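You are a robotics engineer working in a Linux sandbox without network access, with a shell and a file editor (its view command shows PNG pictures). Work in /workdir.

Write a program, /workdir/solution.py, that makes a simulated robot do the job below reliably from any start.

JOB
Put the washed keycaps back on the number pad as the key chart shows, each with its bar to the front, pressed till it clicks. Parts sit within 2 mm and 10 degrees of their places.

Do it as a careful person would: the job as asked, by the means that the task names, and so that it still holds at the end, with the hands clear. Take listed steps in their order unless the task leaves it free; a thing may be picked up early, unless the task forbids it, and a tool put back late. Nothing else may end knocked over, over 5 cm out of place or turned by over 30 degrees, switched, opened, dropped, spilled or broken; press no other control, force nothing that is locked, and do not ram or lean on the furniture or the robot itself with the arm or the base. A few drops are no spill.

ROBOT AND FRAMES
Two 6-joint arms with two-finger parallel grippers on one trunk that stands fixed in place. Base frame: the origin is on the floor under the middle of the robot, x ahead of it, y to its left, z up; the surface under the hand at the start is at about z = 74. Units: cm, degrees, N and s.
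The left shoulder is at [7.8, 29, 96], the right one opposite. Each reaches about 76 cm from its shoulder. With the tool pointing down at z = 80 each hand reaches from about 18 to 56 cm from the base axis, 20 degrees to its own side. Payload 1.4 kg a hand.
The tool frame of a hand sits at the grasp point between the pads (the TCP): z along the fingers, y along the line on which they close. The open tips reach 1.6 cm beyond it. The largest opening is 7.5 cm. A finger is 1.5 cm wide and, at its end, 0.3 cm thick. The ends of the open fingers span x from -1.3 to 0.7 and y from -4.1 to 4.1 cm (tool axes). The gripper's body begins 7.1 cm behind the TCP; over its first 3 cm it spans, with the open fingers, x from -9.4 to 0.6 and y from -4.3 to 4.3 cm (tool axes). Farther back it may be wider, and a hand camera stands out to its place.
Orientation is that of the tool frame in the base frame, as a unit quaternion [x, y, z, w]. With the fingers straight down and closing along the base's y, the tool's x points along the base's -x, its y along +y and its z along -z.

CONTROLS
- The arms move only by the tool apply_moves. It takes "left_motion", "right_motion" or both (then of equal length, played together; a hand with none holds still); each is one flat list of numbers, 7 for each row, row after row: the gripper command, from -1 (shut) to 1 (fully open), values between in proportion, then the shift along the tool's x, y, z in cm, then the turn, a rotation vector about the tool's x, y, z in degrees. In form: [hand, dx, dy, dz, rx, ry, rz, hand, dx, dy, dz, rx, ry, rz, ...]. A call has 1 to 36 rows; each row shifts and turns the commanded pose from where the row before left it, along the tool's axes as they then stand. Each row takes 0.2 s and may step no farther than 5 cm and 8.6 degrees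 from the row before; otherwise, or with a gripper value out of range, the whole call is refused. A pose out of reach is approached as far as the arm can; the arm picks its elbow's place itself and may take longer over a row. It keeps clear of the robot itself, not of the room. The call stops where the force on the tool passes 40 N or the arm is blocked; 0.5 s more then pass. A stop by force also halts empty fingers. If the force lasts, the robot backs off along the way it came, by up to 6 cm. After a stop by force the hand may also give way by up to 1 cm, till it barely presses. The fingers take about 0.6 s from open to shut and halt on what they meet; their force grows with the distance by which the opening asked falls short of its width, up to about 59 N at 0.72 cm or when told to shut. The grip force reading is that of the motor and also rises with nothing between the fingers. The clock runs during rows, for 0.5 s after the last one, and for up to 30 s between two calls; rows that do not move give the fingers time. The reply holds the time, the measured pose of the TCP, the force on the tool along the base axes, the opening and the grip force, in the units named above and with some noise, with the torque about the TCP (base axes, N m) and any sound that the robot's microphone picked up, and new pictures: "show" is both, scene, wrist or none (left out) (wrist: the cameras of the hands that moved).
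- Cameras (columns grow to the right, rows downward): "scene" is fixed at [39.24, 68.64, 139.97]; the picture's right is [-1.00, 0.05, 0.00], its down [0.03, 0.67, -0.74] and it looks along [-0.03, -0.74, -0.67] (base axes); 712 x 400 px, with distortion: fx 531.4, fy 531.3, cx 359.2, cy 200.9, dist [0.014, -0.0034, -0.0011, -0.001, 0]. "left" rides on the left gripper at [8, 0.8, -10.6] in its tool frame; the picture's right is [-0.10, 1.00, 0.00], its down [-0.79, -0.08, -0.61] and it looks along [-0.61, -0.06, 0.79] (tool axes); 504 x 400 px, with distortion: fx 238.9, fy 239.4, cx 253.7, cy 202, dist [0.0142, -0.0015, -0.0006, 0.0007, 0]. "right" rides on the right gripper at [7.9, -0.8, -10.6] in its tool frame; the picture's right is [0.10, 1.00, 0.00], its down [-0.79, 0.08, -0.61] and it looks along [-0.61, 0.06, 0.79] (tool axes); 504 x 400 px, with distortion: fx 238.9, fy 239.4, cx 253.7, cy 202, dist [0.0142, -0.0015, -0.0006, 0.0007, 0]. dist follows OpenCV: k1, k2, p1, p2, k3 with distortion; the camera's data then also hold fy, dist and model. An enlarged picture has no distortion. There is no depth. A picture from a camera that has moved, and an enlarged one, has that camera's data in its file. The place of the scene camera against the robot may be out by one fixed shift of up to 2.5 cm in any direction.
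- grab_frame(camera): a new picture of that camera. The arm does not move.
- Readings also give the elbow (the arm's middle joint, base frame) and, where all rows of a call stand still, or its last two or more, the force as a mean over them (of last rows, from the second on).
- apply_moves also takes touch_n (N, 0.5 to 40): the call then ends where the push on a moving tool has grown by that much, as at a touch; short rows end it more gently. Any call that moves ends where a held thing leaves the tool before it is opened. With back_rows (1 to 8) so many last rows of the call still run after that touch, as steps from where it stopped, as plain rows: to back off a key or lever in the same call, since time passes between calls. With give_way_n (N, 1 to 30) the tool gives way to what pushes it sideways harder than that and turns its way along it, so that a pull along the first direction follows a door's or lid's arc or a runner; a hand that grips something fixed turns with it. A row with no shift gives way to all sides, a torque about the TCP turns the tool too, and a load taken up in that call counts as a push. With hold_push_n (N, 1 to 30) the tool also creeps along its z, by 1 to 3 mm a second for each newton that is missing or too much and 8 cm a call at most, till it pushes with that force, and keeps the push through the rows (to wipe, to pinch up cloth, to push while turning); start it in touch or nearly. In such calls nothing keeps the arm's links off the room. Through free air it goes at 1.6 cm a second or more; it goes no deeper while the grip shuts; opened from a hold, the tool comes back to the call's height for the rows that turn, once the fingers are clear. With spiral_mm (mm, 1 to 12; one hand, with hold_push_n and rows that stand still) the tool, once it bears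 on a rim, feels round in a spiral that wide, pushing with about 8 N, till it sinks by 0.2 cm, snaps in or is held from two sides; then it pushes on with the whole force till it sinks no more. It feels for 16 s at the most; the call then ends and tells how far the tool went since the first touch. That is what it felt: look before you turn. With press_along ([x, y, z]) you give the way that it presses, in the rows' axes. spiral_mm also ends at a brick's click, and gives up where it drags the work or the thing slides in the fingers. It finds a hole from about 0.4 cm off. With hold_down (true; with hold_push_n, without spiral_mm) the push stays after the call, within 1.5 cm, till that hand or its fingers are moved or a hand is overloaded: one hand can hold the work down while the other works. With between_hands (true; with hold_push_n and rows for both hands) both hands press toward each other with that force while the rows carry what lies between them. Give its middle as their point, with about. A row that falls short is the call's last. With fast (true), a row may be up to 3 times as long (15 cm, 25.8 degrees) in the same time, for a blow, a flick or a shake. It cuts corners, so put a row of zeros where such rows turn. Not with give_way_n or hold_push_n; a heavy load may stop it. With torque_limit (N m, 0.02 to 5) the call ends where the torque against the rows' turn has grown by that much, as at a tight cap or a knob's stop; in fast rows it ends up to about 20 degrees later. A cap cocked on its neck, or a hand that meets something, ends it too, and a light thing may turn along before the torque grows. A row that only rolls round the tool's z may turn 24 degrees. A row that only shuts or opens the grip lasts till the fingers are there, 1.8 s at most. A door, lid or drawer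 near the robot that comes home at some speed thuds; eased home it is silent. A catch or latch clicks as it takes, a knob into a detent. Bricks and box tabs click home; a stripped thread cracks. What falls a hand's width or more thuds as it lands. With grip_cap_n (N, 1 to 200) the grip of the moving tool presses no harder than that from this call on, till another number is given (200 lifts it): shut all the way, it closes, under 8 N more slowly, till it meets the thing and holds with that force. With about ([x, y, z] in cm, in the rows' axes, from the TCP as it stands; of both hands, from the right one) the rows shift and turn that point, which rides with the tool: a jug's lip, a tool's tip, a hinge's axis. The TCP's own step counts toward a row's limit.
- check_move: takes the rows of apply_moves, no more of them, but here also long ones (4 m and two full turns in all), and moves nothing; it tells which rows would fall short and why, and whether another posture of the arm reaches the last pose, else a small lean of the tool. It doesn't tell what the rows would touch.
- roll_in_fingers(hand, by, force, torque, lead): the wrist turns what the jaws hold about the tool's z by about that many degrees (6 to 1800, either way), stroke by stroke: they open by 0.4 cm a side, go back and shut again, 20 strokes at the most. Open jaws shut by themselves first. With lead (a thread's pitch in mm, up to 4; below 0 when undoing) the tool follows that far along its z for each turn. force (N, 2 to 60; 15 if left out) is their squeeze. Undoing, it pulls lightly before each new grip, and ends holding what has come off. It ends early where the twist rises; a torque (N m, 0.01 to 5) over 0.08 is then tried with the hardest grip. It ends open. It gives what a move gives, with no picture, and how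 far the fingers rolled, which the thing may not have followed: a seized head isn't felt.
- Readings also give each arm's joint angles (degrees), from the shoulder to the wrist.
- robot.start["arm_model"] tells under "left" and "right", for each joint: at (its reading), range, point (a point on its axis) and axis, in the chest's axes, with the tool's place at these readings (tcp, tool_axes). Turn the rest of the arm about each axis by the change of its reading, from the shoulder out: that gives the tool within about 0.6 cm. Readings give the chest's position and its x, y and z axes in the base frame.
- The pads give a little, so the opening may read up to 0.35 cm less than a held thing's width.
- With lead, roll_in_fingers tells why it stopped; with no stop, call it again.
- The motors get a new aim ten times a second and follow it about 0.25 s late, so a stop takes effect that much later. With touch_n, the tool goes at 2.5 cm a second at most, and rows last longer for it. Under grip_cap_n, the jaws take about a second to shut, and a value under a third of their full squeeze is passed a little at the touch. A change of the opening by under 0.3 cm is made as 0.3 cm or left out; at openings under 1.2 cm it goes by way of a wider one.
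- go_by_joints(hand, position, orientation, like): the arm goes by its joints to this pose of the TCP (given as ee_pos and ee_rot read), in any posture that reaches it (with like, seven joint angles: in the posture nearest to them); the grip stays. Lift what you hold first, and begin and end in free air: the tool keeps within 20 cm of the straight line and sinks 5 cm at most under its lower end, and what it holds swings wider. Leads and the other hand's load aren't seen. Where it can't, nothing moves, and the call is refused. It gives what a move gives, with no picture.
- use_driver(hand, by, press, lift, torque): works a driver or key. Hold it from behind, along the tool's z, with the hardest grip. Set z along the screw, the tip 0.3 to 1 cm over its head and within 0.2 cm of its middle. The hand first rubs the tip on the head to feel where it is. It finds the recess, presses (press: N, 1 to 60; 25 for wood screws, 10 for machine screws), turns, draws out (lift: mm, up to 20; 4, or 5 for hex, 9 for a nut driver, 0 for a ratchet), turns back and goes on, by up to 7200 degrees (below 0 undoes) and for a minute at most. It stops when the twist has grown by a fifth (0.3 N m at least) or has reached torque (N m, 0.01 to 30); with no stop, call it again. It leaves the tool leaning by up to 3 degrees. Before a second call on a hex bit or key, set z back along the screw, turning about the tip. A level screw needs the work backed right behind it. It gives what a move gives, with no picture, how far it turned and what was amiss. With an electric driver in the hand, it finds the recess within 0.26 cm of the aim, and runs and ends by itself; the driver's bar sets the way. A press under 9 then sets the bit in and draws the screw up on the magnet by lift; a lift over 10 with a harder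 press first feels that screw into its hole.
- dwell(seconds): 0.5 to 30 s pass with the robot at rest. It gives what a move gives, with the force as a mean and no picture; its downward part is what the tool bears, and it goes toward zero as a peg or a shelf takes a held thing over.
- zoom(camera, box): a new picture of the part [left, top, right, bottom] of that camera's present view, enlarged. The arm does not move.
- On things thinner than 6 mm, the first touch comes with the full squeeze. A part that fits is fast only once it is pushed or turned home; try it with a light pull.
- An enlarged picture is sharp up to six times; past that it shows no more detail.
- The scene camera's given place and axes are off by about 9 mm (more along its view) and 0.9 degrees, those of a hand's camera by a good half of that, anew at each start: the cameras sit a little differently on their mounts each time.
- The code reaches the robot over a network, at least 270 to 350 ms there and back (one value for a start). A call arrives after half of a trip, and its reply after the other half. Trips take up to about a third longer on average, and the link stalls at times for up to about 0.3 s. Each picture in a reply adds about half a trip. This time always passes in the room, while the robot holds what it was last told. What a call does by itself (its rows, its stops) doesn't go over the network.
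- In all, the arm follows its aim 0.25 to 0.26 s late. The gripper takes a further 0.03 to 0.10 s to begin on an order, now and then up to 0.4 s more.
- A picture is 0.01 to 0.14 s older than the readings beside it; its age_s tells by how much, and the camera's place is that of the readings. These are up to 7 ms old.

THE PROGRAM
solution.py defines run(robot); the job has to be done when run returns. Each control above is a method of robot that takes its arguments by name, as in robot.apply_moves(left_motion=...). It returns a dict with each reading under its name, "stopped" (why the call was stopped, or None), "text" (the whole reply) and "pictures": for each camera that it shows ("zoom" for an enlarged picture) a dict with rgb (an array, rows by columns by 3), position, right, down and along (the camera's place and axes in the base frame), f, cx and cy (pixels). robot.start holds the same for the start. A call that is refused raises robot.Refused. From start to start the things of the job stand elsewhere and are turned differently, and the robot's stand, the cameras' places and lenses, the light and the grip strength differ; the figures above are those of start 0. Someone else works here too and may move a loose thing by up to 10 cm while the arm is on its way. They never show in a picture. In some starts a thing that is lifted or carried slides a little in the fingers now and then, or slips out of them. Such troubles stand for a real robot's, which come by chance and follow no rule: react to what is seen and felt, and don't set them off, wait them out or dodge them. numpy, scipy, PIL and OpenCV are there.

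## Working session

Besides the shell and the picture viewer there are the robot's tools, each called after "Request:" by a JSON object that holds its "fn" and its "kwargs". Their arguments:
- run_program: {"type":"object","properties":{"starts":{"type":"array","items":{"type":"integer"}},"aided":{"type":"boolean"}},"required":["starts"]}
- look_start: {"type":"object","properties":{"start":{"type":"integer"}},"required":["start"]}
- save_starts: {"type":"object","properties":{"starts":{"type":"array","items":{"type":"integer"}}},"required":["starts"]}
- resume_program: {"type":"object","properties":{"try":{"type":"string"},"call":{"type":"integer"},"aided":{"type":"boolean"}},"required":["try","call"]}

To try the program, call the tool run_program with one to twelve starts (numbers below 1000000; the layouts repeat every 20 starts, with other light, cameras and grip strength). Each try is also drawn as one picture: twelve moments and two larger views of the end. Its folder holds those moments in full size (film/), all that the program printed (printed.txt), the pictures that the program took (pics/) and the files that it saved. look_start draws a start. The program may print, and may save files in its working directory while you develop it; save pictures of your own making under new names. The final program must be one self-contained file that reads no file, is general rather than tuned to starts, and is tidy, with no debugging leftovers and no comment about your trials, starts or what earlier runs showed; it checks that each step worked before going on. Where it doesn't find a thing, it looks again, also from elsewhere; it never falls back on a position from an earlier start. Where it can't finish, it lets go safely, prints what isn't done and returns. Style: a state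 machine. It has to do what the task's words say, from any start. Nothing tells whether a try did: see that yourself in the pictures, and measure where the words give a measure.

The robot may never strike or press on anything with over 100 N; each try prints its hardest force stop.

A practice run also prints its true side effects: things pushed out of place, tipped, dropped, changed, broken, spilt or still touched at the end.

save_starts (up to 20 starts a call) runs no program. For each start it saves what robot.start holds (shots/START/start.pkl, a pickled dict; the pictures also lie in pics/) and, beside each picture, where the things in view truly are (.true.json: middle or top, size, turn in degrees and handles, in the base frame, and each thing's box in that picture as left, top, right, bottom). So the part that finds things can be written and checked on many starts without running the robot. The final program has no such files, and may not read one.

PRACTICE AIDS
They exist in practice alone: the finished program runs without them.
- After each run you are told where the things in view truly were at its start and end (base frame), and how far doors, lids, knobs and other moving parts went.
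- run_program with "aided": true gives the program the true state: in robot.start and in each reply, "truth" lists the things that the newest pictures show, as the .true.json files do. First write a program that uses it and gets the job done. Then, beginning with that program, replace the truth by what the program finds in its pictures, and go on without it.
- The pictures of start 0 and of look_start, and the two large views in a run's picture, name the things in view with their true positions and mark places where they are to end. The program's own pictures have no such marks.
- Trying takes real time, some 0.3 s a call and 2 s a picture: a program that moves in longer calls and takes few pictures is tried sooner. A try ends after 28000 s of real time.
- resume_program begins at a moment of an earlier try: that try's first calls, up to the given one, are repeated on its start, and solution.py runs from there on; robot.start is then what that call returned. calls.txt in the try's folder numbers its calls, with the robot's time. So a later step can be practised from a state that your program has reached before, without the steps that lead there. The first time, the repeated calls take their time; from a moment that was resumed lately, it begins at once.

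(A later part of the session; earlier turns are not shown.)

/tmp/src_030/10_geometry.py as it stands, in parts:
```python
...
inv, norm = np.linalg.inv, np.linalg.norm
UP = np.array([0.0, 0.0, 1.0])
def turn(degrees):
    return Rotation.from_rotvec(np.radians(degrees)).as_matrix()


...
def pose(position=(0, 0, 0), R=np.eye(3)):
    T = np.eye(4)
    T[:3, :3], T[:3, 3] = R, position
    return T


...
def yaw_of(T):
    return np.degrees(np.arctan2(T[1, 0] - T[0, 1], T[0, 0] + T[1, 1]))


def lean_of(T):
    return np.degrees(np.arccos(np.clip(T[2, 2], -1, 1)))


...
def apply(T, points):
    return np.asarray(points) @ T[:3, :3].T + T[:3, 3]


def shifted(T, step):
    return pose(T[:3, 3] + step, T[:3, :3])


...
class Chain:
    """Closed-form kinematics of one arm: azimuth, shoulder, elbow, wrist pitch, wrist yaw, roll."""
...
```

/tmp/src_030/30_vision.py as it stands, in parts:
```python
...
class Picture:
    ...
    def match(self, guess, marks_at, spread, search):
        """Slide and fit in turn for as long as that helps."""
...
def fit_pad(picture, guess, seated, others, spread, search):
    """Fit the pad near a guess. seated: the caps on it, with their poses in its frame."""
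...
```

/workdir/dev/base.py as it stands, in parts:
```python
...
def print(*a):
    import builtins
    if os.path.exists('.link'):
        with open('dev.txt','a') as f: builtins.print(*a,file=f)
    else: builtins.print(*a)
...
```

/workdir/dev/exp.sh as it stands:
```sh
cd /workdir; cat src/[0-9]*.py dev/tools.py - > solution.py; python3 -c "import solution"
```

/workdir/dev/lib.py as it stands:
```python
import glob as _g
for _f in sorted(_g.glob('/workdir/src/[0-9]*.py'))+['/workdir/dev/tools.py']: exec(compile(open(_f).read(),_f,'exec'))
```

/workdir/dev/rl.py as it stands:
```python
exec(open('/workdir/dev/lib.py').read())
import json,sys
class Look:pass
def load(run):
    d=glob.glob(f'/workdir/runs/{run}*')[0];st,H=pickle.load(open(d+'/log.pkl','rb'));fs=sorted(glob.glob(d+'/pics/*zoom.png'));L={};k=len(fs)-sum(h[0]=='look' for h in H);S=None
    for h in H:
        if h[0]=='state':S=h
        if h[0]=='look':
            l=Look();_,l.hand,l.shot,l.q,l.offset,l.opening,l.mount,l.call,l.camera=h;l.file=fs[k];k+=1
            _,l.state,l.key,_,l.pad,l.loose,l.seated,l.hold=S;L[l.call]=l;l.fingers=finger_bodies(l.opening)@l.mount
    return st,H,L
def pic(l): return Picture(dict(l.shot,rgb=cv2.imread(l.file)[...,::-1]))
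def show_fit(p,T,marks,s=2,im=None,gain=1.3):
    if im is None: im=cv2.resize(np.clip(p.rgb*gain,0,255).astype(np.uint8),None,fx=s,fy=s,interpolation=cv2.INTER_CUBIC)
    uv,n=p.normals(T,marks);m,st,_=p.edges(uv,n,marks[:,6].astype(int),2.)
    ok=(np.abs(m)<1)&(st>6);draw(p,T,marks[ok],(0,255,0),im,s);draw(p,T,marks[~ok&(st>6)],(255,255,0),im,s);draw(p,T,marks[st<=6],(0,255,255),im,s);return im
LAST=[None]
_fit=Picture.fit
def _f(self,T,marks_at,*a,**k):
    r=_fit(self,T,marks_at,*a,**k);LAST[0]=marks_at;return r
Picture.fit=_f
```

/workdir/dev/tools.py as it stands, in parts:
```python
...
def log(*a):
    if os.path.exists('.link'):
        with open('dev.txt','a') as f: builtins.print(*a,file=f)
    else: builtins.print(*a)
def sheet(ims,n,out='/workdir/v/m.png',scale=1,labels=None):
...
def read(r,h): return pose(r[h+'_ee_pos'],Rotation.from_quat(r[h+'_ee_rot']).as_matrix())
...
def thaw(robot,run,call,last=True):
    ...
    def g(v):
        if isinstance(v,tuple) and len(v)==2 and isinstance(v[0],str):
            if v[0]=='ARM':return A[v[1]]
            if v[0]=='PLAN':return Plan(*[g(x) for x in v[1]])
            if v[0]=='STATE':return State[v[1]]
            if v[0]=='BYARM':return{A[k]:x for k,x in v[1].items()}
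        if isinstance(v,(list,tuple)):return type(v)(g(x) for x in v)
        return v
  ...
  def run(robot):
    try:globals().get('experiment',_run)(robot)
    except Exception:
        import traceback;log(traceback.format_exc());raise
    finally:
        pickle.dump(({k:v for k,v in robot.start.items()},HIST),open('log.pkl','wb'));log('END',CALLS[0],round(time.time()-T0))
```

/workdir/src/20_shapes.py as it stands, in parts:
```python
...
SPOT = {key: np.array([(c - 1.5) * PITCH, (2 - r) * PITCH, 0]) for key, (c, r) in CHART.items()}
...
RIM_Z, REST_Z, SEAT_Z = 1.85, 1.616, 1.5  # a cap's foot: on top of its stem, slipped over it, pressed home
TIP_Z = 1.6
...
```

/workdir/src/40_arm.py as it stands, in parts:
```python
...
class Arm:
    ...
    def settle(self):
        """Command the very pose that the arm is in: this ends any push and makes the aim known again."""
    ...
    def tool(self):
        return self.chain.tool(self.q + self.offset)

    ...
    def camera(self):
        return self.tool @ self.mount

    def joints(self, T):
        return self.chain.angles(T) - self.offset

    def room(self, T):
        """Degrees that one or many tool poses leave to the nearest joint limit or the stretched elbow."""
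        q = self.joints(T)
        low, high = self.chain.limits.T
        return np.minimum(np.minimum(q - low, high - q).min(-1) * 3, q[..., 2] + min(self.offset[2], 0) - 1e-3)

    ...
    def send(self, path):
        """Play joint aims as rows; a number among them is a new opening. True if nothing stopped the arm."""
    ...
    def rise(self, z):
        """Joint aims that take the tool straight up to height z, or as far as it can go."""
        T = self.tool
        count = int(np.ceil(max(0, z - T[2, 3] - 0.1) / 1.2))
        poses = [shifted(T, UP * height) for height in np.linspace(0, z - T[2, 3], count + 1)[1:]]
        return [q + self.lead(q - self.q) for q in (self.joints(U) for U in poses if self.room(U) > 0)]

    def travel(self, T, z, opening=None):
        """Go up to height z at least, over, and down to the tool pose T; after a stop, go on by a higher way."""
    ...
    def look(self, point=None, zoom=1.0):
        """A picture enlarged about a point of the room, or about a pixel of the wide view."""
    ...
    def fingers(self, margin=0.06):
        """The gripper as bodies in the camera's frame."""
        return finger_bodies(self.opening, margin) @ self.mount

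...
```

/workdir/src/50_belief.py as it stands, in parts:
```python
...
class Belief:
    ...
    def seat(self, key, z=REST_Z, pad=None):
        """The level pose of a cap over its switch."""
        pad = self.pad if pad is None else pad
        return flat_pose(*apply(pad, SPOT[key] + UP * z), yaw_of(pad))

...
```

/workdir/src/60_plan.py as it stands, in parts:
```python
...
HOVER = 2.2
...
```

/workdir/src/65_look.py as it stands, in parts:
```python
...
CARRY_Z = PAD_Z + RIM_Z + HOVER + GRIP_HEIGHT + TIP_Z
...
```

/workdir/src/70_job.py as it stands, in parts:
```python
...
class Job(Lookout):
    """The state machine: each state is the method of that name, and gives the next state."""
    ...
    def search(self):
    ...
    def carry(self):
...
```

View /workdir/runs/031_start0/film.png

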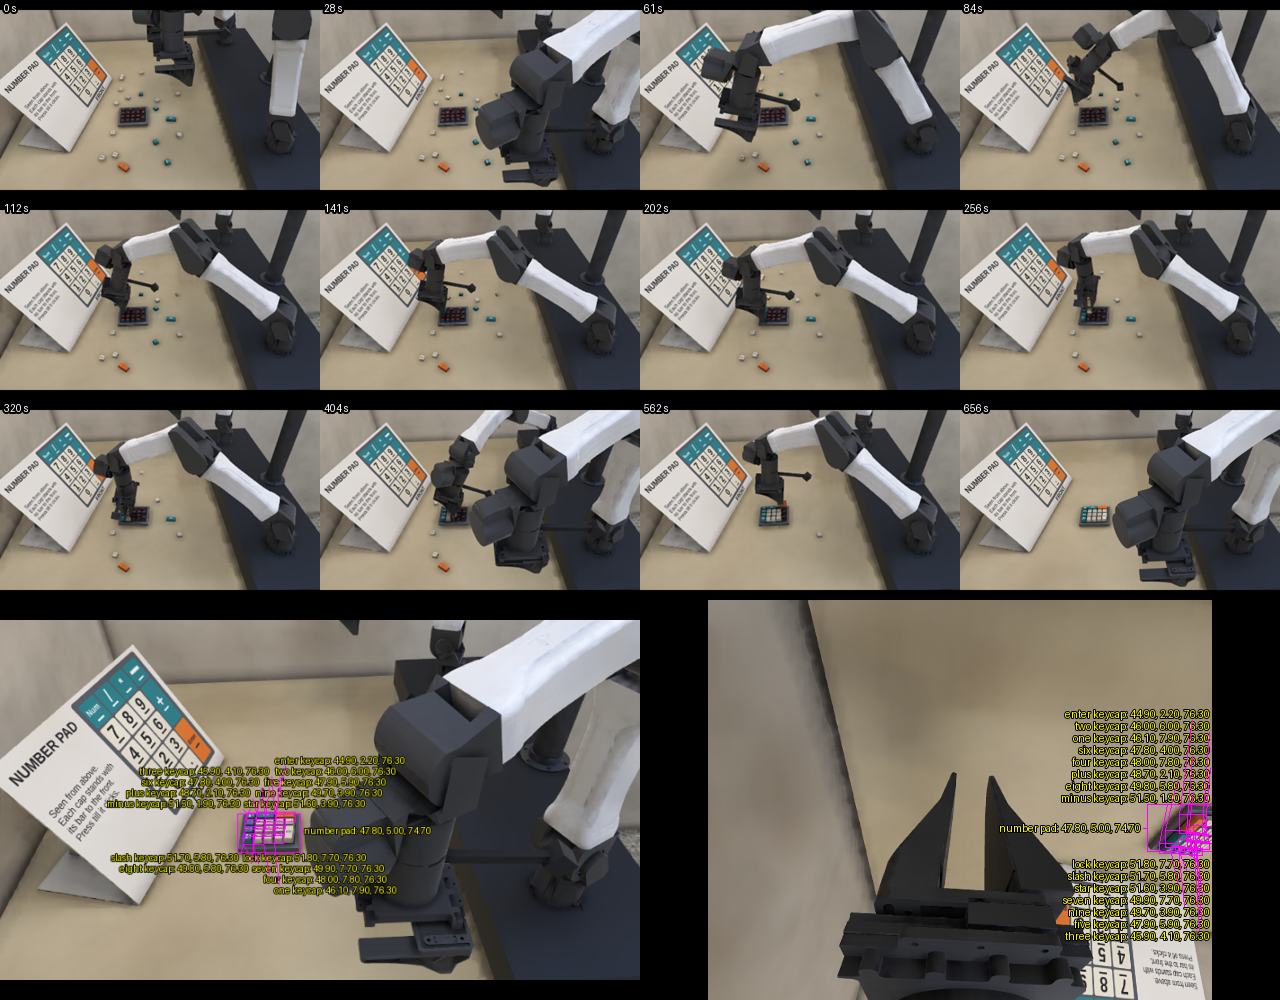

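```bash
cd /workdir; sed -n '/^92 APPROACH/,/^114 /p' runs/031_start0/dev.txt | cut -c1-170 | grep -v "landed\|miss"; sed -n '/^320 APPROACH/,/^343 /p' runs/031_start0/dev.txt | cut -c1-170| grep -v "landed\|miss"; grep "  print" runs/031*/dev.txt | awk '{print $NF}' | sort -n | head -5
```

```text
92 APPROACH star 98
  plan left tilt 15  0 [39.49 17.69 74.  ]
  read star 0.98 plus 0.7
94 GRASP star 100
  follow 1.0
  at grasp [-0.03  0.21  0.05]
  shut 1.49
97 CARRY star 104
  grip 0.64 [-0.    0.19] 35
98 INSERT star 107
  held [ 0.   -0.04 -0.05  0.34  0.15 -1.17] 1.0 1.49
  pad 0.98
  grip 0.69 [-0.01  0.23] 34
100 INSERT star 111
  held [-0.   -0.08  0.01  1.64 -0.04 -1.07] 1.0 1.49
  pad 0.97
  grip 0.64 [-0.    0.29] 30
  INSERT [ 0.12 -0.32  1.82  1.09 -0.14 -0.22]
102 INSERT star 116
  held [-0.03  0.04 -0.07  6.41  3.53  0.32] 1.0 1.43
  pad 0.97
  grip 0.69 [-0.02  0.24] 19
  INSERT [-0.    0.08  1.62  4.47  3.67  1.72]
103 PRESS star 117
   TEXT 106 ['stopped in row 9 (left hand): the arm was blocked; the commanded pose is now the measured one']
  PRESS 32 False
  held [-0.03  0.04 -0.06  6.19  3.51  0.45] 1.0 1.43
  pad 0.97
108 RELEASE star 128
109 CHOOSE star 130
109 PUSH star 130
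  pad 0.96
  print star [-0.04  0.    0.    0.03  0.14 -0.9 ] 1.0
  !Poke [-0.31  0.15  1.47]
  pad 0.96
  !Poke [ 0.03 -0.03  0.09]
   TEXT 114 ['heard: snap']
  PRESS 22 True
114 CHOOSE star 137
320 APPROACH zero 476
  plan right tilt 15  0 [ 53.44 -21.44  74.  ]
  read zero 0.94 nine 0.89
324 GRASP zero 481
  follow 0.85
  at grasp [-0.07  0.21 -0.04]
  shut 1.49
327 CARRY zero 485
  grip 0.64 [-0.19 -0.  ] 34
328 INSERT zero 488
  held [ 0.19  0.    0.04 -0.33  0.05 -0.26] 0.91 1.49
  pad 1.0
  grip 0.6 [-0.38 -0.01] 33
330 INSERT zero 492
  held [ 0.15 -0.    0.01  0.08  0.19 -0.2 ] 0.91 1.49
  pad 1.0
  grip 0.63 [-0.34  0.  ] 32
  INSERT [-0.04  0.04  1.56  1.13  0.08  0.58]
331 PRESS zero 493
   TEXT 333 ['stopped in row 9 (right hand): the arm was blocked; the commanded pose is now the measured one']
  PRESS 32 False
  held [ 0.2  -0.    0.08 -0.85 -0.04 -0.25] 0.91 1.52
  pad 1.0
335 RELEASE zero 503
336 CHOOSE zero 505
336 PUSH zero 505
  pad 0.98
  print zero [-0.01 -0.05 -0.03 -2.1   0.01 -2.68] 1.0
  !Poke [-0.08 -0.39  2.3 ]
  pad 0.99
  !Poke [ 0.03 -0.01  0.09]
   TEXT 343 ['heard: snap']
  PRESS 26 True
343 CHOOSE zero 517
0.96
0.97
1.0
1.0
1.0
```

```bash
cd /workdir; cat > dev/sab.py <<'E'
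def experiment(robot):
    rng=np.random.default_rng(int(abs(robot.start['left_ee_pos'][0])*1000+abs(robot.start['right_ee_pos'][1])*100));done=set();carry=Job.carry
    def sab(j):
        a=j.arm
        if j.key not in done and j.plan.goal is None:
            done.add(j.key)
            if rng.random()<0.6:
                G=shifted(j.belief.seat(j.key,RIM_Z)@inv(a.hold),UP*HOVER);f=min(1,rng.uniform(.3,1.15))
                q=a.q+(a.joints(G)-a.q)*f;T=a.chain.tool(q+a.offset);T[2,3]=CARRY_Z;T[:2,3]+=rng.normal(0,.6,2)
                a.travel(T,CARRY_Z);log('  !Sabotage',round(f,2));a.send([a.opening+1.2,a.opening+1.2,0,0])
        return carry(j)
    Job.carry=sab;Job(robot).run()
E
bash dev/exp.sh < dev/sab.py
cat > dev/summ.py <<'E'
import sys,glob,re
# one line per pick; with -q only the picks with something unusual
quiet='-q' in sys.argv
nums=lambda s:[float(x) for x in re.findall(r'-?\d+\.?\d*',s)]
for d in sorted(sum((glob.glob(f'/workdir/runs/{a}*') for a in sys.argv[1:] if a!='-q'),[])):
    print('==',d.split('/')[-1]);line='';odd=False;g=i=0
    def flush():
        if line and(odd or not quiet or g>3 or i>2):print(line)
    for l in open(d+'/dev.txt'):
        l=l.rstrip();add=''
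        m=re.match(r'(\d+) ([A-Z_]+) (\S+) (\d+)',l)
        if m:
            if m[2] in('APPROACH','PUSH'):flush();line=f'{m[1]} {m[3]}';odd=False;g=i=0;add=' PUSH'*(m[2]=='PUSH')
            elif m[2]=='SEARCH':add=' S'*(m[3]!='None')
            elif m[2] not in('CHOOSE','GRASP','CARRY','INSERT','PRESS','RELEASE','SET_DOWN','FINISH','CALIBRATE','INSPECT') and int(m[1])>6:add=f' <{m[2]}@{m[1]}>'
        elif l.startswith('  plan'):
            w=l.split();line+=' '+w[1][0]+w[3]
            if 'regrasp' in l:
                line+='R'
                if w[5]!='0':add=w[5]+str([round(x,1) for x in nums(l)[-3:]]).replace(' ','')
        elif l.startswith('  at grasp'):n=nums(l);g+=1;line+=' g' if quiet and g<4 else f' g({(n[0]**2+n[1]**2)**.5:.2f},{n[2]:.2f})'
        elif l.startswith('  held'):
            n=nums(l)
            if ' h' not in line:line+=f' h{n[2]:.2f}'
            if n[6]<.8:add=f' heldshare{n[6]}'
        elif l.startswith('  pad '):
            if nums(l)[0]<.85:add=f' pad{nums(l)[0]}'
        elif l.startswith('  spot_pad'):
            if nums(l)[-1]<.85:add=f' spot{nums(l)[-1]}'
        elif l.startswith('  INSERT'):n=nums(l);i+=1;line+=f' I({n[0]:.2f},{n[1]:.2f},{n[2]:.2f})'
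        elif l.startswith('  fallen'):add=(' f'+l.split()[1])*(nums(l)[0]>15)
        elif l.startswith('  follow'):add=f' follow{nums(l)[0]}'*(nums(l)[0]<.7)
        elif l.startswith('  print'):add=f' print-{l.split()[1]}{nums(l)[-1]}'*(nums(l)[-1]<.85)
        elif l.startswith('mount'):add=f' mount{nums(l)[-1]}'*(nums(l)[-1]<.85)
        elif l.startswith('  PRESS'):line+=' P'+l.split()[1];add='' if 'True' in l else '!NOCLICK'
        elif 'TEXT' in l:
            if 'blocked' in l:line+=' blk';add=' OUTSIDE'*('outside' in l and ' I(' not in line)
            elif 'left the tool' in l:add=' LEFT'
            elif 'snap' not in l:add=' '+l.strip()[9:110]
        elif 'Poke' in l:line+=' k'
        elif 'Report' in l:add=(' '+l.strip())*(l.count('[]')<3)
        elif 'MOVED' in l:add=(' '+l.strip())*(line!='')
        elif l.startswith('END'):add=' '+l
        elif re.search('POOR|Traceback|Error|^  ![A-Za-z]',l):add=' '+l.strip()[:110]
        if add:line+=add;odd=True
    flush()
E
```

```text
(no output)
```

Request:
{"fn": "run_program", "kwargs": {"starts": [41,46]}}

```text
start 41: the program crashed; ended at 722 s after 323 calls; force stops 0; side effects: none; picture: runs/032_start41/film.png
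truly, at the start (base frame, cm): number pad middle [48.5, 10.0, 74.7], turned -90.0 degrees; lock keycap middle [57.1, 3.7, 74.5], turned -104.0 degrees; slash keycap middle [34.1, -13.4, 74.5], turned -100.0 degrees; star keycap middle [46.8, 22.4, 74.5], turned -109.0 degrees; minus keycap middle [30.0, 21.1, 74.5], turned -114.0 degrees; seven keycap middle [40.2, -1.7, 74.5], turned -104.0 degrees; eight keycap middle [48.8, 28.4, 74.5], turned -136.0 degrees; nine keycap middle [32.4, -4.1, 74.5], turned -86.0 degrees; plus keycap middle [39.9, 18.4, 74.5], turned -79.0 degrees; four keycap middle [62.1, 22.3, 74.5], turned -89.0 degrees; five keycap middle [55.4, -7.0, 74.5], turned -13.0 degrees; six keycap middle [61.5, -8.1, 74.5], turned -86.0 degrees; one keycap middle [44.6, 2.0, 74.5], turned -93.0 degrees; two keycap middle [47.1, -14.8, 74.5], turned -111.0 degrees; three keycap middle [52.4, 37.1, 74.5], turned 27.0 degrees; enter keycap middle [49.1, 32.7, 74.5], turned -84.0 degrees
truly, at the end (base frame, cm): number pad middle [48.7, 10.0, 74.7], turned -89.0 degrees; lock keycap middle [52.5, 12.9, 76.3], turned -89.0 degrees; slash keycap middle [52.5, 11.0, 76.3], turned -90.0 degrees; star keycap middle [52.5, 9.1, 76.3], turned -90.0 degrees; minus keycap middle [52.6, 7.2, 76.3], turned -89.0 degrees; seven keycap middle [50.6, 12.9, 76.3], turned -89.0 degrees; eight keycap middle [50.6, 11.0, 76.3], turned -89.0 degrees; nine keycap middle [50.6, 9.0, 76.3], turned -89.0 degrees; plus keycap middle [49.7, 8.1, 76.8], turned -86.0 degrees; four keycap middle [62.1, 22.3, 74.5], turned -89.0 degrees; five keycap middle [55.4, -7.0, 74.5], turned -13.0 degrees; six keycap middle [61.5, -8.1, 74.5], turned -86.0 degrees; one keycap middle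 [44.6, 2.0, 74.5], turned -93.0 degrees; two keycap middle [47.1, -14.8, 74.5], turned -111.0 degrees; three keycap middle [52.4, 37.1, 74.5], turned 27.0 degrees; enter keycap middle [49.1, 32.7, 74.5], turned -84.0 degrees
The cap "star" slipped out of the fingers.
The cap "slash" slipped out of the fingers.
The cap "slash" slipped out of the fingers.
The cap "nine" slipped out of the fingers.
The cap "nine" slipped out of the fingers.
The cap "eight" slipped out of the fingers.
The cap "plus" slipped out of the fingers.
Traceback (most recent call last):
  File "solution.py", line 1822, in run
    try:globals().get('experiment',_run)(robot)
        ~~~~~~~~~~~~~~~~~~~~~~~~~~~~~~~~^^^^^^^
  File "solution.py", line 1838, in experiment
    Job.carry=sab;Job(robot).run()
                  ~~~~~~~~~~~~~~^^
  File "solution.py", line 1448, in run
    state = getattr(self, state.name.lower())()
  File "solution.py", line 1546, in search
    self.scan(self.last_seen.get(self.key))
    ~~~~~~~~~^^^^^^^^^^^^^^^^^^^^^^^^^^^^^^
  File "solution.py", line 1360, in scan
    blanks += self.spot_cap(point, 1.2)[0] is None
              ~~~~~~~~~~~~~^^^^^^^^^^^^
  File "solution.py", line 1346, in spot_cap
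    rating, T = self.fallen_near(picture, point, reach + 0.5, belief.pad if pad is None else pad)
                ~~~~~~~~~~~~~~~~^^^^^^^^^^^^^^^^^^^^^^^^^^^^^^^^^^^^^^^^^^^^^^^^^^^^^^^^^^^^^^^^^
  File "solution.py", line 1334, in fallen_near
    log('  fallen', round(rating), '' if T is None else (apply(T, MIDDLE), round(lean_of(T))))  # dev
                    ~~~~~^^^^^^^^
OverflowError: cannot convert float infinity to integer

start 46: the program ran to its end; ended at 2095 s after 875 calls; force stops 0; side effects: none; picture: runs/032_start46/film.png
truly, at the start (base frame, cm): number pad middle [53.5, 15.0, 74.7], turned -90.0 degrees; lock keycap middle [52.9, 5.7, 74.5], turned 59.0 degrees; slash keycap middle [47.2, -12.2, 74.5], turned -45.0 degrees; star keycap middle [62.5, 21.1, 74.5], turned -139.0 degrees; minus keycap middle [36.6, 30.5, 74.5], turned -99.0 degrees; seven keycap middle [45.4, 1.2, 74.5], turned -174.0 degrees; eight keycap middle [54.4, 37.8, 74.5], turned -27.0 degrees; nine keycap middle [36.9, 5.1, 74.5], turned -92.0 degrees; plus keycap middle [37.0, 19.7, 74.5], turned -86.0 degrees; four keycap middle [64.3, 26.4, 74.5], turned -102.0 degrees; five keycap middle [48.8, -5.5, 74.5], turned -117.0 degrees; six keycap middle [49.6, -0.2, 74.5], turned -85.0 degrees; one keycap middle [61.4, 7.4, 74.5], turned 19.0 degrees; two keycap middle [61.4, 0.8, 74.5], turned -125.0 degrees; three keycap middle [70.3, 34.7, 74.5], turned -69.0 degrees; enter keycap middle [49.9, 26.2, 74.5], turned -108.0 degrees
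truly, at the end (base frame, cm): number pad middle [24.9, -42.5, 92.0], turned 179.0 degrees; lock keycap middle [27.8, -46.3, 93.6], turned 178.0 degrees; slash keycap middle [25.9, -46.2, 93.7], turned -179.0 degrees; star keycap middle [24.0, -46.2, 93.8], turned 178.0 degrees; minus keycap middle [22.0, -46.1, 93.8], turned 178.0 degrees; seven keycap middle [27.8, -44.4, 93.5], turned 179.0 degrees; eight keycap middle [25.9, -44.4, 93.6], turned 180.0 degrees; nine keycap middle [24.0, -44.3, 93.7], turned 178.0 degrees; plus keycap middle [22.1, -43.3, 93.7], turned 178.0 degrees; four keycap middle [27.8, -42.5, 93.4], turned 179.0 degrees; five keycap middle [25.9, -42.4, 93.5], turned 179.0 degrees; six keycap middle [24.0, -42.4, 93.5], turned 179.0 degrees; one keycap middle [27.9, -40.6, 93.3], turned 179.0 degrees; two keycap middle [26.0, -40.5, 93.4], turned 178.0 degrees; three keycap middle [24.1, -40.5, 93.4], turned -176.0 degrees; enter keycap middle [22.2, -39.5, 93.5], turned 177.0 degrees
The cap "minus" slipped out of the fingers.
The cap "star" slipped out of the fingers.
The cap "lock" slipped out of the fingers.
The cap "eight" slipped out of the fingers.
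The cap "seven" slipped out of the fingers.
The cap "seven" slipped out of the fingers.
The cap "plus" slipped out of the fingers.
The cap "three" slipped out of the fingers.
The cap "zero" slipped out of the fingers.
The cap "dot" slipped out of the fingers.
The cap "five" slipped out of the fingers.
Not done, clicked, but not seen in place afterwards: zero, dot, five, slash, minus, lock, four, plus, six, one, two, nine, seven, enter, star, eight, three.
```

```bash
cd /workdir; python3 dev/summ.py -q 032 | cut -c1-420
```

```text
== 032_start41
66 star l0 g !Sabotage 0.35 !Dropped [50.95 17.41 78.32] <LOST@73> S S
78 star l10 g h-0.13 <PUT_ASIDE@85>
100 slash l15 g !Sabotage 0.86 !Dropped [51.41  6.73 77.77] <LOST@107> S spot0.24 spot0.25 f48 f17 f30 f45 S
115 slash l15R103[51.2,6.5,76.3] f56 g g g
124 slash l-20R102[34.7,2.0,74.9] f70 !Replan 75 [ 0.96  0.44 -0.34]
126 slash l-20R177[36.2,2.4,75.1] f70 g LEFT !Dropped [35.93  6.93 76.11] <LOST@133> S f70 S
136 slash l-25R180[35.7,9.4,75.1] f69 g
143 slash l-20R102[35.8,7.0,74.9] f68 g
150 slash l10 !Replan 161 [ 0.07  0.3  -0.03]
152 slash l0 g g g g(0.26,-0.17) g(0.14,-0.06) h0.09 I(-0.00,-0.02,1.58) P22
172 lock l25 g g g g(0.03,0.09) h-0.09 I(0.01,0.05,1.61) P22
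189 nine l5 g g !Sabotage 0.64 !Dropped [45.55  1.76 77.97] <LOST@198> S f52 S
203 nine l45R103[50.4,1.4,74.9] f42 g
210 nine l5 !Replan 172 [-0.08 -0.34 -0.03]
212 nine l5 g LEFT !Dropped [36.83  6.06 79.45] <LOST@219> S f59 f36 f40 S
223 nine l45R102[39.2,14.8,74.9] f51 g g
231 nine l5 !Replan 179 [ 0.32  0.12 -0.  ]
246 eight l5 g !Sabotage 0.65 !Dropped [52.01 16.5  78.32] <LOST@253> S spot0.27 spot0.18 f22 f76 f19 f31 f74 S
265 eight l45R180[53.3,17.8,75.1] f40 g
272 eight r-25R102[32.0,15.0,74.9] f50 g
281 eight l5 !Replan 91 [-0.26 -0.18  0.02]
311 plus l10 g !Sabotage 1 !Dropped [50.4   7.22 78.14] <LOST@318> S Traceback (most recent call last): OverflowError: cannot convert float infinity to integer END 323 556
== 032_start46
50 minus l-10 g g g !Sabotage 0.48 !Dropped [49.69 25.72 78.19] <LOST@61> S f80 S
64 minus l-20R180[49.5,22.9,75.1] f70 g
71 minus r-20R102[35.8,-7.0,74.9] f64 g
80 minus l20 !Replan 87 [0.09 0.28 0.02]
96 star l25 !Replan 3 [ 1.37 -0.62 -0.02]
98 star l30 g !Sabotage 0.41 !Dropped [60.29 19.52 77.66] <LOST@105> S f48 S
110 star l45R102[63.0,17.0,74.9] f64 g
129 slash l30 !Replan 4 [-1.39 -0.95  0.05]
142 lock l0 g g g g(0.32,-0.50) g(0.64,0.68) g(0.05,-0.09) LEFT !Dropped [52.85  6.89 79.38] <LOST@159> S f64 S
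164 lock l40R103[51.3,5.3,74.9] f66 g
197 eight l10 g g !Sabotage 0.82 !Dropped [55.19 21.5  78.12] <LOST@206> S f57 S
211 eight l45R102[56.5,24.9,74.9] f65 g
229 seven l5 g !Sabotage 0.48 !Dropped [49.85  9.47 77.5 ] <LOST@236> S f75 f76 S
245 seven r-25R180[50.0,9.0,75.1] f70 g
254 seven r-20R102[35.8,-7.0,74.9] f62 g
261 seven l10 !Replan 87 [-0.23 -0.3  -0.  ]
265 seven l5 g LEFT !Dropped [55.15 17.31 78.87] <LOST@272> S f20 f34 f69 f67 f67 S
280 seven l10R1[53.7,14.5,75.8] f60 g g g g(0.24,0.22) g(0.12,0.36) g(0.26,0.38)
292 seven l10 g g g g(0.11,-0.51) g(0.39,0.00) h0.07 I(-0.00,0.01,1.62) P26
311 plus l15 g g g g(0.16,-0.05) !Sabotage 1 !Dropped [55.57 12.8  78.42] <LOST@324> S f102 S
329 plus r45R180[56.9,8.6,75.1] f92 g g
339 plus l-25R102[32.0,-15.0,74.9] f95 g g g g(0.10,0.17)
377 five l20 f16 <LOST@379> S S
384 five l20 f23 <LOST@388> S S
393 five l30 <LOST@397> S S
402 five l30 f21 <LOST@406> S f17 f22 f19 f18 f27 f27 f28 f37 S
415 five r10R122[50.6,-7.2,75.4] f35 !Replan 80 [-1.07  1.12 -0.22]
417 five r30R156[50.0,-5.7,75.3] <LOST@419> S f19 f19 f49 f47 f33 f47 S
425 five l45R101[48.4,-7.9,74.9] <LOST@429> S f21 f18 f21 f22 f24 f49 f31 f20 f17 f40 S
438 five r-25R179[51.3,-7.7,75.1] f43 !Replan 3 [-1.04  1.68 -0.4 ]
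440 four l25 g g h0.37 pad0.01 <FIND_PAD@451> PAD MOVED [ 6.21 21.99 -0.61  7.09 -1.35 25.12] <PUT_ASIDE@454>
458 four r10 g g h0.15 PAD MOVED [ 0.27  0.96 -0.66  6.33 -3.04 -0.69] <PUT_ASIDE@471>
475 four r15 g h0.02 <PUT_ASIDE@482>
486 four r20 g h0.16 <PUT_ASIDE@495>
499 four l20 <LOST@503> S S
521 one l30 <LOST@525> S f20 f20 f31 S
530 one l45R180[72.5,28.8,75.1] f20 <LOST@532> S f16 f28 f30 f29 S
537 one l45R f18 <LOST@539> S f25 f23 f22 S PAD MOVED [ 0.92  0.53  0.41 -5.59  2.15  5.28] f19 S f24 S f19 f24 S spot0.26 spot0.15 S
576 one l30 g g h0.45 <PUT_ASIDE@587>
641 three r5 g !Sabotage 1 !Dropped [45.61 -7.   78.2 ] <LOST@650> S f21 f29 f54 f16 f56 S
658 three PUSH k k P26
663 zero r30 g g g g(0.14,0.23) g(0.09,-0.18) g(0.09,-0.25) !Sabotage 1 !Dropped [46.15 -2.23 78.54] <LOST@680> S f101 S
685 zero r-25R180[46.9,4.0,75.1] f93 g g
693 zero r-20R102[35.8,-0.0,74.9] f74 g
700 zero r5 !Replan 176 [ 0.26 -0.39 -0.04]
715 enter l20 f85 !Replan 1 [ 2.17  0.64 -0.04]
719 enter l20 g g g g(0.26,-0.08) h0.10 I(-0.01,0.01,1.59) P26
736 dot l15 !Replan 1 [ 1.85 -0.01 -0.05]
738 dot l15 g g !Sabotage 0.8 !Dropped [47.65  0.39 77.82] <LOST@747> S f21 f63 S
773 five r45R f16 <LOST@775> S f21 f20 f29 f29 S
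783 five r10 g g g !Sabotage 0.65 !Dropped [ 45.25 -10.48  77.74] <LOST@794> S f70 S
799 five r-25R180[42.5,-14.6,75.1] f66 g g g g(0.21,0.56) g(0.09,0.55) g(0.27,0.49)
811 five l-20R102[35.8,0.0,74.9] f56 g
820 five r5 !Replan 173 [0.44 1.03 0.  ]
824 five r5 g g g g(0.17,-0.54) g(0.23,-0.51) g(0.19,-0.39) h0.44 <PUT_ASIDE@841>
845 five r5 g g g g(0.09,-0.19) g(0.09,-0.17) g(0.15,-0.19) h0.19 I(0.00,0.01,1.59) blk P32 pad0.14 pad0.14 pad0.17 !Report {'not on the pad': [], 'on the pad, but no click was heard': [], 'clicked, but not seen in place afterwards': ['zero', 'dot', 'five', 'slash', 'minus', 'lock', 'four', 'plus', 'six', 'one', 'two', 'nine', 'seven', 'enter', 'star', 'eight', 'three']} END 875 1731
```

```bash
cd /workdir; sed -n '/^365 /,/^384 /p' runs/032_start46/dev.txt | cut -c1-170 | head -60; echo ....; sed -n '/^845 /,$p' runs/032_start46/dev.txt | cut -c1-170 | grep -v landed | tail -32; python3 dev/summ.py 032_start46 | sed -n '/^339/,/^377/p'
```

```text
....
  follow 1.0
    cap five [36.25 -0.4  74.01] -119 miss [-0.02 -0.88 -0.14]
  at grasp [ 0.06 -0.07 -0.17]
  follow 1.0
    cap five [36.24 -0.35 73.98] -119 miss [ 0.02 -0.86 -0.07]
  at grasp [-0.04 -0.14 -0.19]
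  shut 1.57
860 CARRY five 1664
  grip 0.64 [-0.06 -0.  ] 39
861 INSERT five 1666
  held [-0.08  0.    0.19 -0.47 -0.46  0.79] 1.0 1.57
  pad 0.97
    pad miss [ 0.14  0.11  0.07  0.2  -0.66 -0.04] offset [ 1.08  0.34 -0.42 -0.07 -2.09  6.32]
  grip 0.44 [ 0.02 -0.  ] 42
863 INSERT five 1670
  held [-0.09 -0.    0.2  -0.61  0.53  0.93] 1.0 1.57
  pad 0.96
    pad miss [-0.02  0.04  0.06  0.25 -0.22  0.  ] offset [ 1.1   0.23 -0.31 -0.17 -2.06  6.37]
  grip 0.43 [ 0.02 -0.  ] 39
  INSERT [ 0.    0.01  1.59 -0.35  1.46  0.17]
864 PRESS five 1671
   TEXT 866 ['heard: snap', 'stopped in row 8 (right hand): the arm was blocked (hand on something outside); the commanded pose is now the measured one']
  PRESS 32 True
867 RELEASE five 1681
868 CHOOSE five 1685
868 INSPECT five 1685
  pad 0.14
  pad 0.14
  pad 0.17
874 FINISH five 1720
  !Report {'not on the pad': [], 'on the pad, but no click was heard': [], 'clicked, but not seen in place afterwards': ['zero', 'dot', 'five', 'slash', 'minus', 'lock', 
END 875 1731
339 plus l-25R102[32.0,-15.0,74.9] f95 g(0.05,0.38) g(0.14,0.24) g(0.34,0.24) g(0.10,0.17)
351 plus l15 g(0.20,-0.22) g(0.10,0.18) h-0.18 I(0.04,0.01,1.58) P26
364 six l15 g(0.05,-0.10) h0.16 I(0.01,-0.02,1.60) blk P32
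377 five l20 f16 <LOST@379> S S
```

```bash
cd /workdir; python3 - <<'E'
exec(open('/workdir/dev/rl.py').read())
st,H,L=load('032_start46')
cs=[c for c in L if 368<=c<=392][:12]+[c for c in L if c>=855][:6]
sheet([pic(L[c]).rgb*1.3 for c in cs],6,scale=.6,labels=[f'{c} {L[c].state} {L[c].key}' for c in cs])
E
```

```text
(no output)
```

View /workdir/v/m.png

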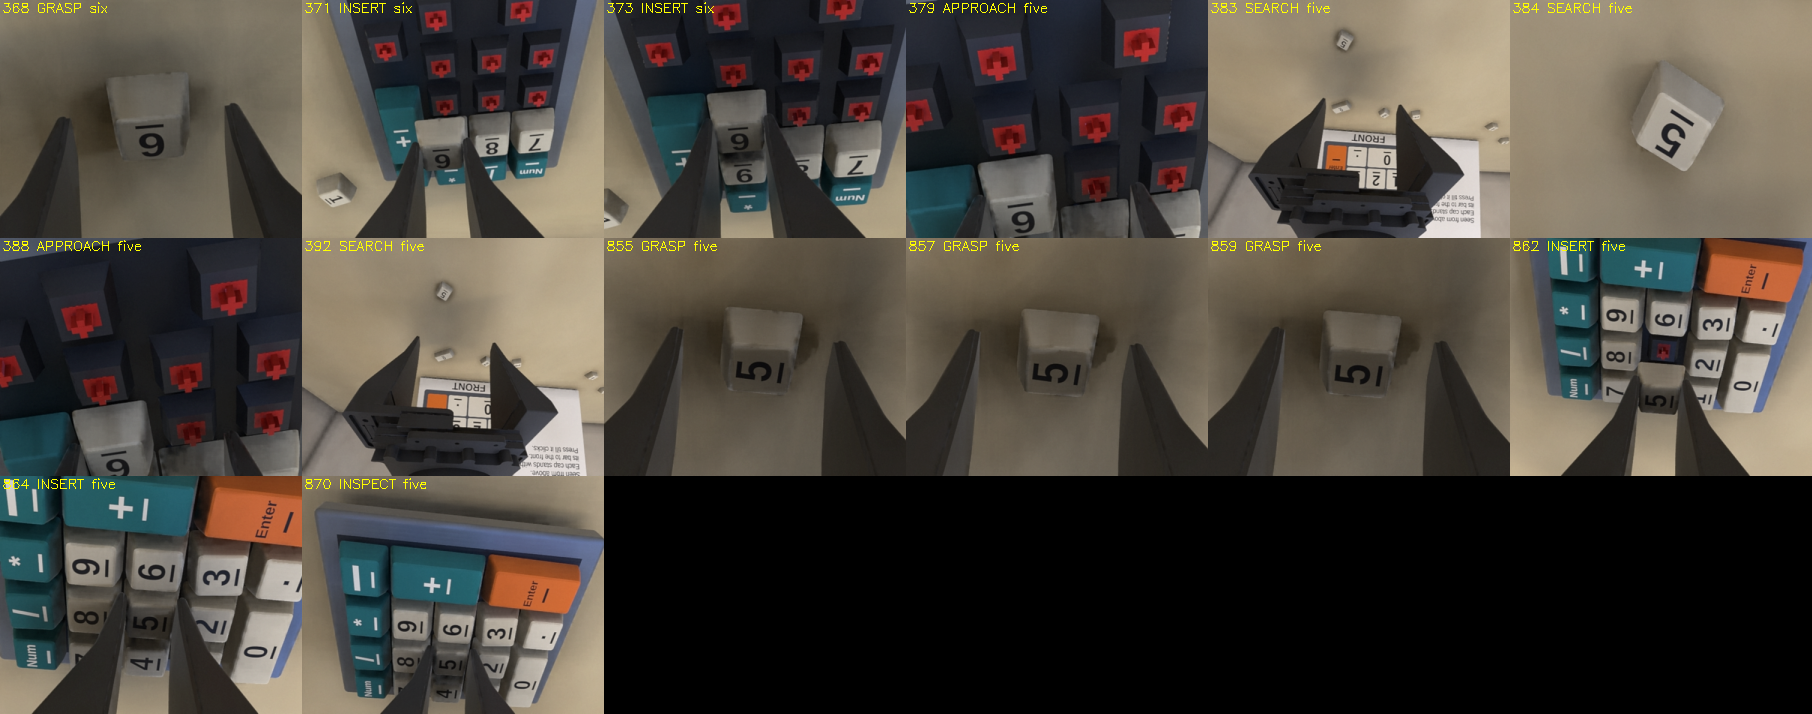

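```bash
cd /workdir; python3 - <<'E'
import re,glob,numpy as np
nums=lambda s:[float(x) for x in re.findall(r'-?\d+\.?\d*',s)]
for d in sorted(glob.glob('runs/03[12]*/dev.txt')):
    L=open(d).read().split('\n');R=[];st=0
    for l in L:
        if l.startswith('  plan'):tilt=l.split()[1][0]+l.split()[3];st=0
        if l.startswith('  at grasp'):z=nums(l)[2]
        if l.startswith('  shut'):o=nums(l)[0];st=1
        if l.startswith('  held') and st==1:st=2;o2=nums(l)[-1]
        if l.startswith('  grip') and st==2:st=0;R.append((o,o2,nums(l)[0],round(.64+z,2),tilt))
    print(d);print(' '.join(f'{r[0]}/{r[1]}:{r[2]}({r[3]},{r[4]})' for r in sorted(R,key=lambda r:r[2])))
E
sed -n '/^799 APP/,/^809 /p;/^824 APP/,/^841 /p;/^142 APP/,/^159 /p' runs/032_start46/dev.txt | grep "landed\|at grasp\|APP" | cut -c1-150 | head -48; sed -n '/^245 APP/,/^256 /p' runs/031_start24/dev.txt | cut -c1-150|tail -12
```

```text
runs/031_start0/dev.txt
1.61/1.61:0.25(0.62,l5) 1.55/1.55:0.48(0.54,l5) 1.58/1.58:0.49(0.51,l20) 1.55/1.55:0.5(0.56,r20) 1.58/1.58:0.51(0.5,l20) 1.52/1.52:0.56(0.58,l10) 1.52/1.52:0.58(0.57,l5) 1.49/1.49:0.6(0.6,r15) 1.52/1.49:0.61(0.62,l10) 1.49/1.49:0.62(0.66,l5) 1.43/1.43:0.64(0.73,r25) 1.46/1.46:0.67(0.69,r25) 1.49/1.49:0.69(0.69,l15) 1.46/1.46:0.7(0.71,l5) 1.49/1.49:0.72(0.72,l10) 1.36/1.36:0.86(0.82,l10) 1.4/1.36:0.86(0.75,l25) 1.36/1.36:0.86(0.7,l30)
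runs/031_start24/dev.txt
1.55/1.55:0.5(0.52,l5) 1.55/1.55:0.51(0.51,l5) 1.55/1.55:0.53(0.52,l5) 1.53/1.53:0.53(0.53,l5) 1.53/1.53:0.54(0.51,l30) 1.56/1.51:0.57(0.51,l5) 1.51/1.5:0.59(0.6,l5) 1.5/1.5:0.63(0.65,l5) 1.48/1.48:0.68(0.68,l5) 1.45/1.45:0.71(0.73,l30) 1.55/1.46:0.72(0.52,l5) 1.43/1.41:0.76(0.74,l5) 1.43/1.43:0.76(0.74,l5) 1.39/1.39:0.8(0.78,l5) 1.39/1.39:0.84(0.74,l5) 1.41/1.41:0.84(0.82,l5) 1.34/1.34:0.92(0.71,l5)
runs/032_start41/dev.txt
1.54/1.54:0.53(0.58,l0) 1.55/1.55:0.55(0.54,l15) 1.54/1.54:0.56(0.59,l15) 1.5/1.5:0.59(0.63,l0) 1.5/1.49:0.66(0.66,l5) 1.47/1.46:0.7(0.71,l10) 1.46/1.46:0.74(0.73,l25) 1.42/1.42:0.81(0.83,l5)
runs/032_start46/dev.txt
1.65/1.62:0.2(0.56,l30) 1.62/1.62:0.2(0.25,r5) 1.62/1.62:0.27(0.62,l25) 1.57/1.57:0.41(0.51,r20) 1.57/1.57:0.44(0.45,r5) 1.57/1.57:0.47(0.5,r10) 1.54/1.54:0.48(0.54,l15) 1.54/1.54:0.48(0.49,r25) 1.54/1.54:0.5(0.55,l15) 1.51/1.51:0.53(0.56,l20) 1.54/1.54:0.54(0.54,l10) 1.51/1.51:0.55(0.64,l10) 1.51/1.51:0.57(0.61,r5) 1.51/1.51:0.6(0.59,l15) 1.51/1.51:0.62(0.6,r15) 3.39/3.39:0.64(0.64,r5) 1.48/1.48:0.66(0.69,r15) 1.48/1.48:0.68(0.67,l20) 1.48/1.48:0.73(0.62,l20) 1.42/1.42:0.77(0.74,r5) 1.39/1.39:0.82(0.82,l15) 1.39/1.36:0.88(0.78,l30)
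142 APPROACH lock 198
    landed [ 0.05  0.02  0.44  0.39  0.06 -0.06] [-1  1  1 -1 -1 -1] [-0.31  0.27 -0.2 ]
  at grasp [-0.18  0.16 -0.26]
    landed [ 0.    0.03  0.75 -0.33 -0.11  0.  ] [-1  1  1 -1 -1 -1] [-0.23  0.1  -0.36]
  at grasp [-0.08 -0.   -0.4 ]
    landed [ 0.03  0.1   0.41 -0.43 -0.07 -0.01] [-1  1  1 -1 -1 -1] [-0.05  0.03 -0.27]
  at grasp [ 0.07 -0.09 -0.34]
    landed [-0.07  0.16  0.8  -0.07 -0.13 -0.14] [-1  1  1 -1 -1 -1] [-0.43  0.15 -0.5 ]
  at grasp [-0.3  -0.11 -0.5 ]
    landed [-0.05 -0.48 -0.46  0.02 -0.04  0.  ] [-1  1  1 -1 -1 -1] [ 0.3  -0.25  0.62]
  at grasp [ 0.57 -0.29  0.68]
    landed [-0.03 -0.23  0.66 -0.07  0.09  0.16] [-1  1  1 -1 -1 -1] [-0.18  0.11 -0.08]
  at grasp [-0.05 -0.02 -0.09]
799 APPROACH five 1562
    landed [-0.01 -0.68 -0.11  0.18 -0.03  0.07] [-1  1 -1 -1 -1 -1] [0.21 0.11 0.5 ]
  at grasp [0.21 0.12 0.5 ]
    landed [ 0.04 -0.68  0.23  0.43 -0.19  0.01] [-1  1 -1 -1 -1 -1] [-0.01 -0.04  0.5 ]
  at grasp [-0.01 -0.04  0.5 ]
    landed [ 0.07 -0.68  0.29  0.39 -0.31 -0.01] [-1  1 -1 -1 -1 -1] [-0.   -0.06  0.49]
  at grasp [-0.   -0.06  0.49]
    landed [ 0.05 -0.56 -0.4   0.58  0.05  0.05] [-1  1 -1 -1 -1 -1] [0.14 0.15 0.56]
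  at grasp [0.14 0.15 0.56]
    landed [ 0.13 -0.29 -0.6   1.17  0.01  0.1 ] [-1  1 -1 -1 -1 -1] [-0.07  0.07  0.55]
  at grasp [-0.05  0.08  0.55]
    landed [-0.04 -0.53  0.21  0.94  0.07  0.1 ] [-1  1 -1 -1 -1 -1] [-0.24 -0.15  0.48]
  at grasp [-0.23 -0.15  0.49]
824 APPROACH five 1619
    landed [-0.14  0.63  0.06 -0.23  0.01 -0.31] [-1  1  1 -1 -1 -1] [-0.03 -0.18 -0.48]
  at grasp [-0.03 -0.18 -0.56]
    landed [-0.19  0.84 -0.11 -0.49  0.13 -0.19] [-1  1  1 -1 -1 -1] [ 0.07 -0.08 -0.57]
  at grasp [ 0.13 -0.01 -0.58]
    landed [-0.12  0.77 -0.21 -0.1  -0.13 -0.01] [-1  1  1 -1 -1 -1] [ 0.03 -0.17 -0.47]
  at grasp [ 0.16 -0.36 -0.48]
    landed [ 0.06  0.55  0.27 -0.52  0.17 -0.03] [-1  1  1 -1 -1 -1] [-0.18 -0.05 -0.51]
  at grasp [-0.17  0.03 -0.54]
    landed [-0.14  0.67 -0.15 -0.44  0.15  0.04] [-1  1  1 -1 -1 -1] [ 0.07 -0.01 -0.43]
  at grasp [ 0.22 -0.08 -0.51]
    landed [-0.02  0.46  0.24 -0.44  0.2  -0.2 ] [-1  1  1 -1 -1 -1] [-0.12 -0.06 -0.43]
  at grasp [ 0.05 -0.18 -0.39]
  follow 1.0
    cap dot [40.91 33.91 74.  ] 79 miss [-0.01 -1.34  0.04]
  at grasp [-0.21 -0.07 -0.22]
    landed [-0.15  0.03 -0.2   0.15  0.15 -0.08] [-1  1  1 -1 -1 -1] [ 0.08 -0.03  0.04]
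  follow 1.0
    cap dot [40.91 33.98 73.98] 79 miss [ 0.04 -1.48 -0.32]
  at grasp [ 0.07 -0.21  0.08]
   TEXT 254 ['stopped in row 2 (left hand): the held thing left the tool; the commanded pose is now the measured one']
  shut 0.0
  !Missed 0.0
255 RELEASE dot 380
256 CHOOSE dot 381
```

```bash
cd /workdir; python3 - <<'E'
exec(open('/workdir/dev/lib.py').read())
for d in sorted(glob.glob('runs/03[12]*/log.pkl')):
    st,H=pickle.load(open(d,'rb'));C={h:Chain(st,h) for h in('left','right')};S=None;out=[];prev={}
    for h in H:
        if h[0]=='state':S=h
        if h[0]=='move':
            if S[1]=='GRASP' and len(h[2])==2:
                tip=lambda q:apply(C[h[1]].tool(q),UP*1.6)
                dz=tip(h[3])-tip(prev[h[1]]);out.append((round(dz[2],2),S[3],(h[3]-prev[h[1]]).round(1),(h[2][-1]-prev[h[1]]).round(1),h[5][h[1]+'_opening']))
        if h[0] in('move','look'):prev[h[1]]=h[3]
    print(d,sorted(float(o[0]) for o in out))
    for o in out:
        if abs(o[0])>.12:print('   ',*o)
E
```

```text
runs/031_start0/log.pkl [-0.12, -0.06, -0.05, -0.04, -0.04, -0.04, -0.03, -0.02, -0.02, -0.01, -0.0, 0.0, 0.0, 0.0, 0.01, 0.01, 0.05, 0.09, 0.1]
runs/031_start24/log.pkl [-0.05, -0.03, -0.01, -0.01, -0.01, -0.01, -0.0, 0.0, 0.0, 0.01, 0.01, 0.02, 0.03, 0.06, 0.08, 0.1, 0.11, 0.17, 0.5]
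    0.17 200 [-0.1 -0.1 -0.1  0.3  0.2 -0.1] [-0.2 -0.2  0.3  0.1  0.3 -0.3] 1.34
    0.5 247 [ 0.3 -0.6 -0.3  0.3 -0.3  0.2] [ 0.3 -0.4  0.3 -0.3 -0.2  0.2] 0.0
runs/032_start41/log.pkl [-0.11, -0.04, -0.04, -0.04, -0.02, -0.02, -0.01, -0.0, 0.0, -0.0, 0.0, 0.01, 0.01, 0.01, 0.02, 0.02, 0.03, 0.04, 0.04, 0.04, 0.05, 0.05]
runs/032_start46/log.pkl [-0.27, -0.15, -0.09, -0.08, -0.05, -0.05, -0.04, -0.04, -0.04, -0.03, -0.02, -0.02, -0.0, 0.0, 0.0, -0.0, 0.0, 0.01, 0.01, 0.01, 0.01, 0.01, 0.01, 0.02, 0.02, 0.02, 0.02, 0.03, 0.03, 0.03, 0.04, 0.04, 0.05, 0.05, 0.05, 0.05, 0.05, 0.05, 0.05, 0.06, 0.06, 0.06, 0.07, 0.08, 0.09, 0.09, 0.12, 0.18, 0.25]
    0.18 119 [ 0.  -0.2 -0.1 -0.2 -0.1  0.1] [ 0.1  0.3 -0.7  0.1 -0.1  0. ] 1.48
    0.25 144 [ 0.  -1.   1.5 -0.8  0.2  0. ] [ 0.1 -0.1 -0.3 -0.   0.1 -0.1] 1.45
    -0.27 444 [-0.1  0.   0.4 -0.   0.1 -0.1] [-0.  -0.4  0.7 -0.4 -0.1  0.1] 1.62
    -0.15 815 [ 0.   0.   0.4 -0.1  0.   0.2] [ 0.1  0.   0.1 -0.3 -0.1  0.4] 1.71
```

```bash
cd /workdir; bash dev/exp.sh <<'E'
def experiment(robot):
    j,s=thaw(robot,'032_start46',376);a,b=j.arm,j.belief;log(s,j.key);a.settle();T=a.tool;rel=inv(T)@b.pad;log('open',a.opening)
    def raw(op,cap=30):
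        r=robot.apply_moves(**{a.hand+'_motion':[2*op/7.5-1,0,0,0,0,0,0]*2},grip_cap_n=cap,show='none');a.read(r);a.grip=op
        log('ask',round(op,2),cap,'->',r[a.hand+'_opening'],r[a.hand+'_grasp_force'],[l for l in r['text'].split('\n') if not l.startswith(('left_','right_','chest','clock','left j','right j'))])
    def check():
        p=a.look(apply(b.pad,SPOT[j.key]*.7+UP*2.5),2.7)
        for name,g in(('table',inv(a.camera)@b.pad),('stuck',inv(a.mount)@rel)):
            U,sh,_=fit_pad(p,g,b.seated,a.fingers(),[1,1,1,3,3,3],.8);U=a.camera@U;log(name,round(sh,2),U[:3,3],round(lean_of(U),1),round(yaw_of(U),1))
    o=a.opening
    raw(o+.12);raw(0);raw(o+.2);raw(0);raw(0,1);raw(0);raw(o+.35)
    a.send(a.rise(T[2,3]+2));check()
    for rep in range(3):
        path=[]
        for k,ang in enumerate((0,12,-12,12,-12,12,-12,0)):
            U=shifted(T,UP*(0.1+0.05*k))@pose(UP*TIP_Z)@pose(R=turn([0,ang,0]))@pose(-UP*TIP_Z);log(ang,round(a.room(U)))
            if a.room(U)>0:path.append(a.joints(U))
        a.send(path);a.send(a.rise(T[2,3]+2));check()
E
grep -n "^37[4-7] " runs/032_start46/dev.txt; sed -n '375,378p' runs/032_start46/calls.txt | cut -c1-150
```

```text
773:376 RELEASE six 638
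774:377 CHOOSE six 640
776:377 APPROACH five 640
375 857.4 s apply_moves
376 858.4 s go_by_joints
377 860.3 s apply_moves
378 863.4 s apply_moves
```

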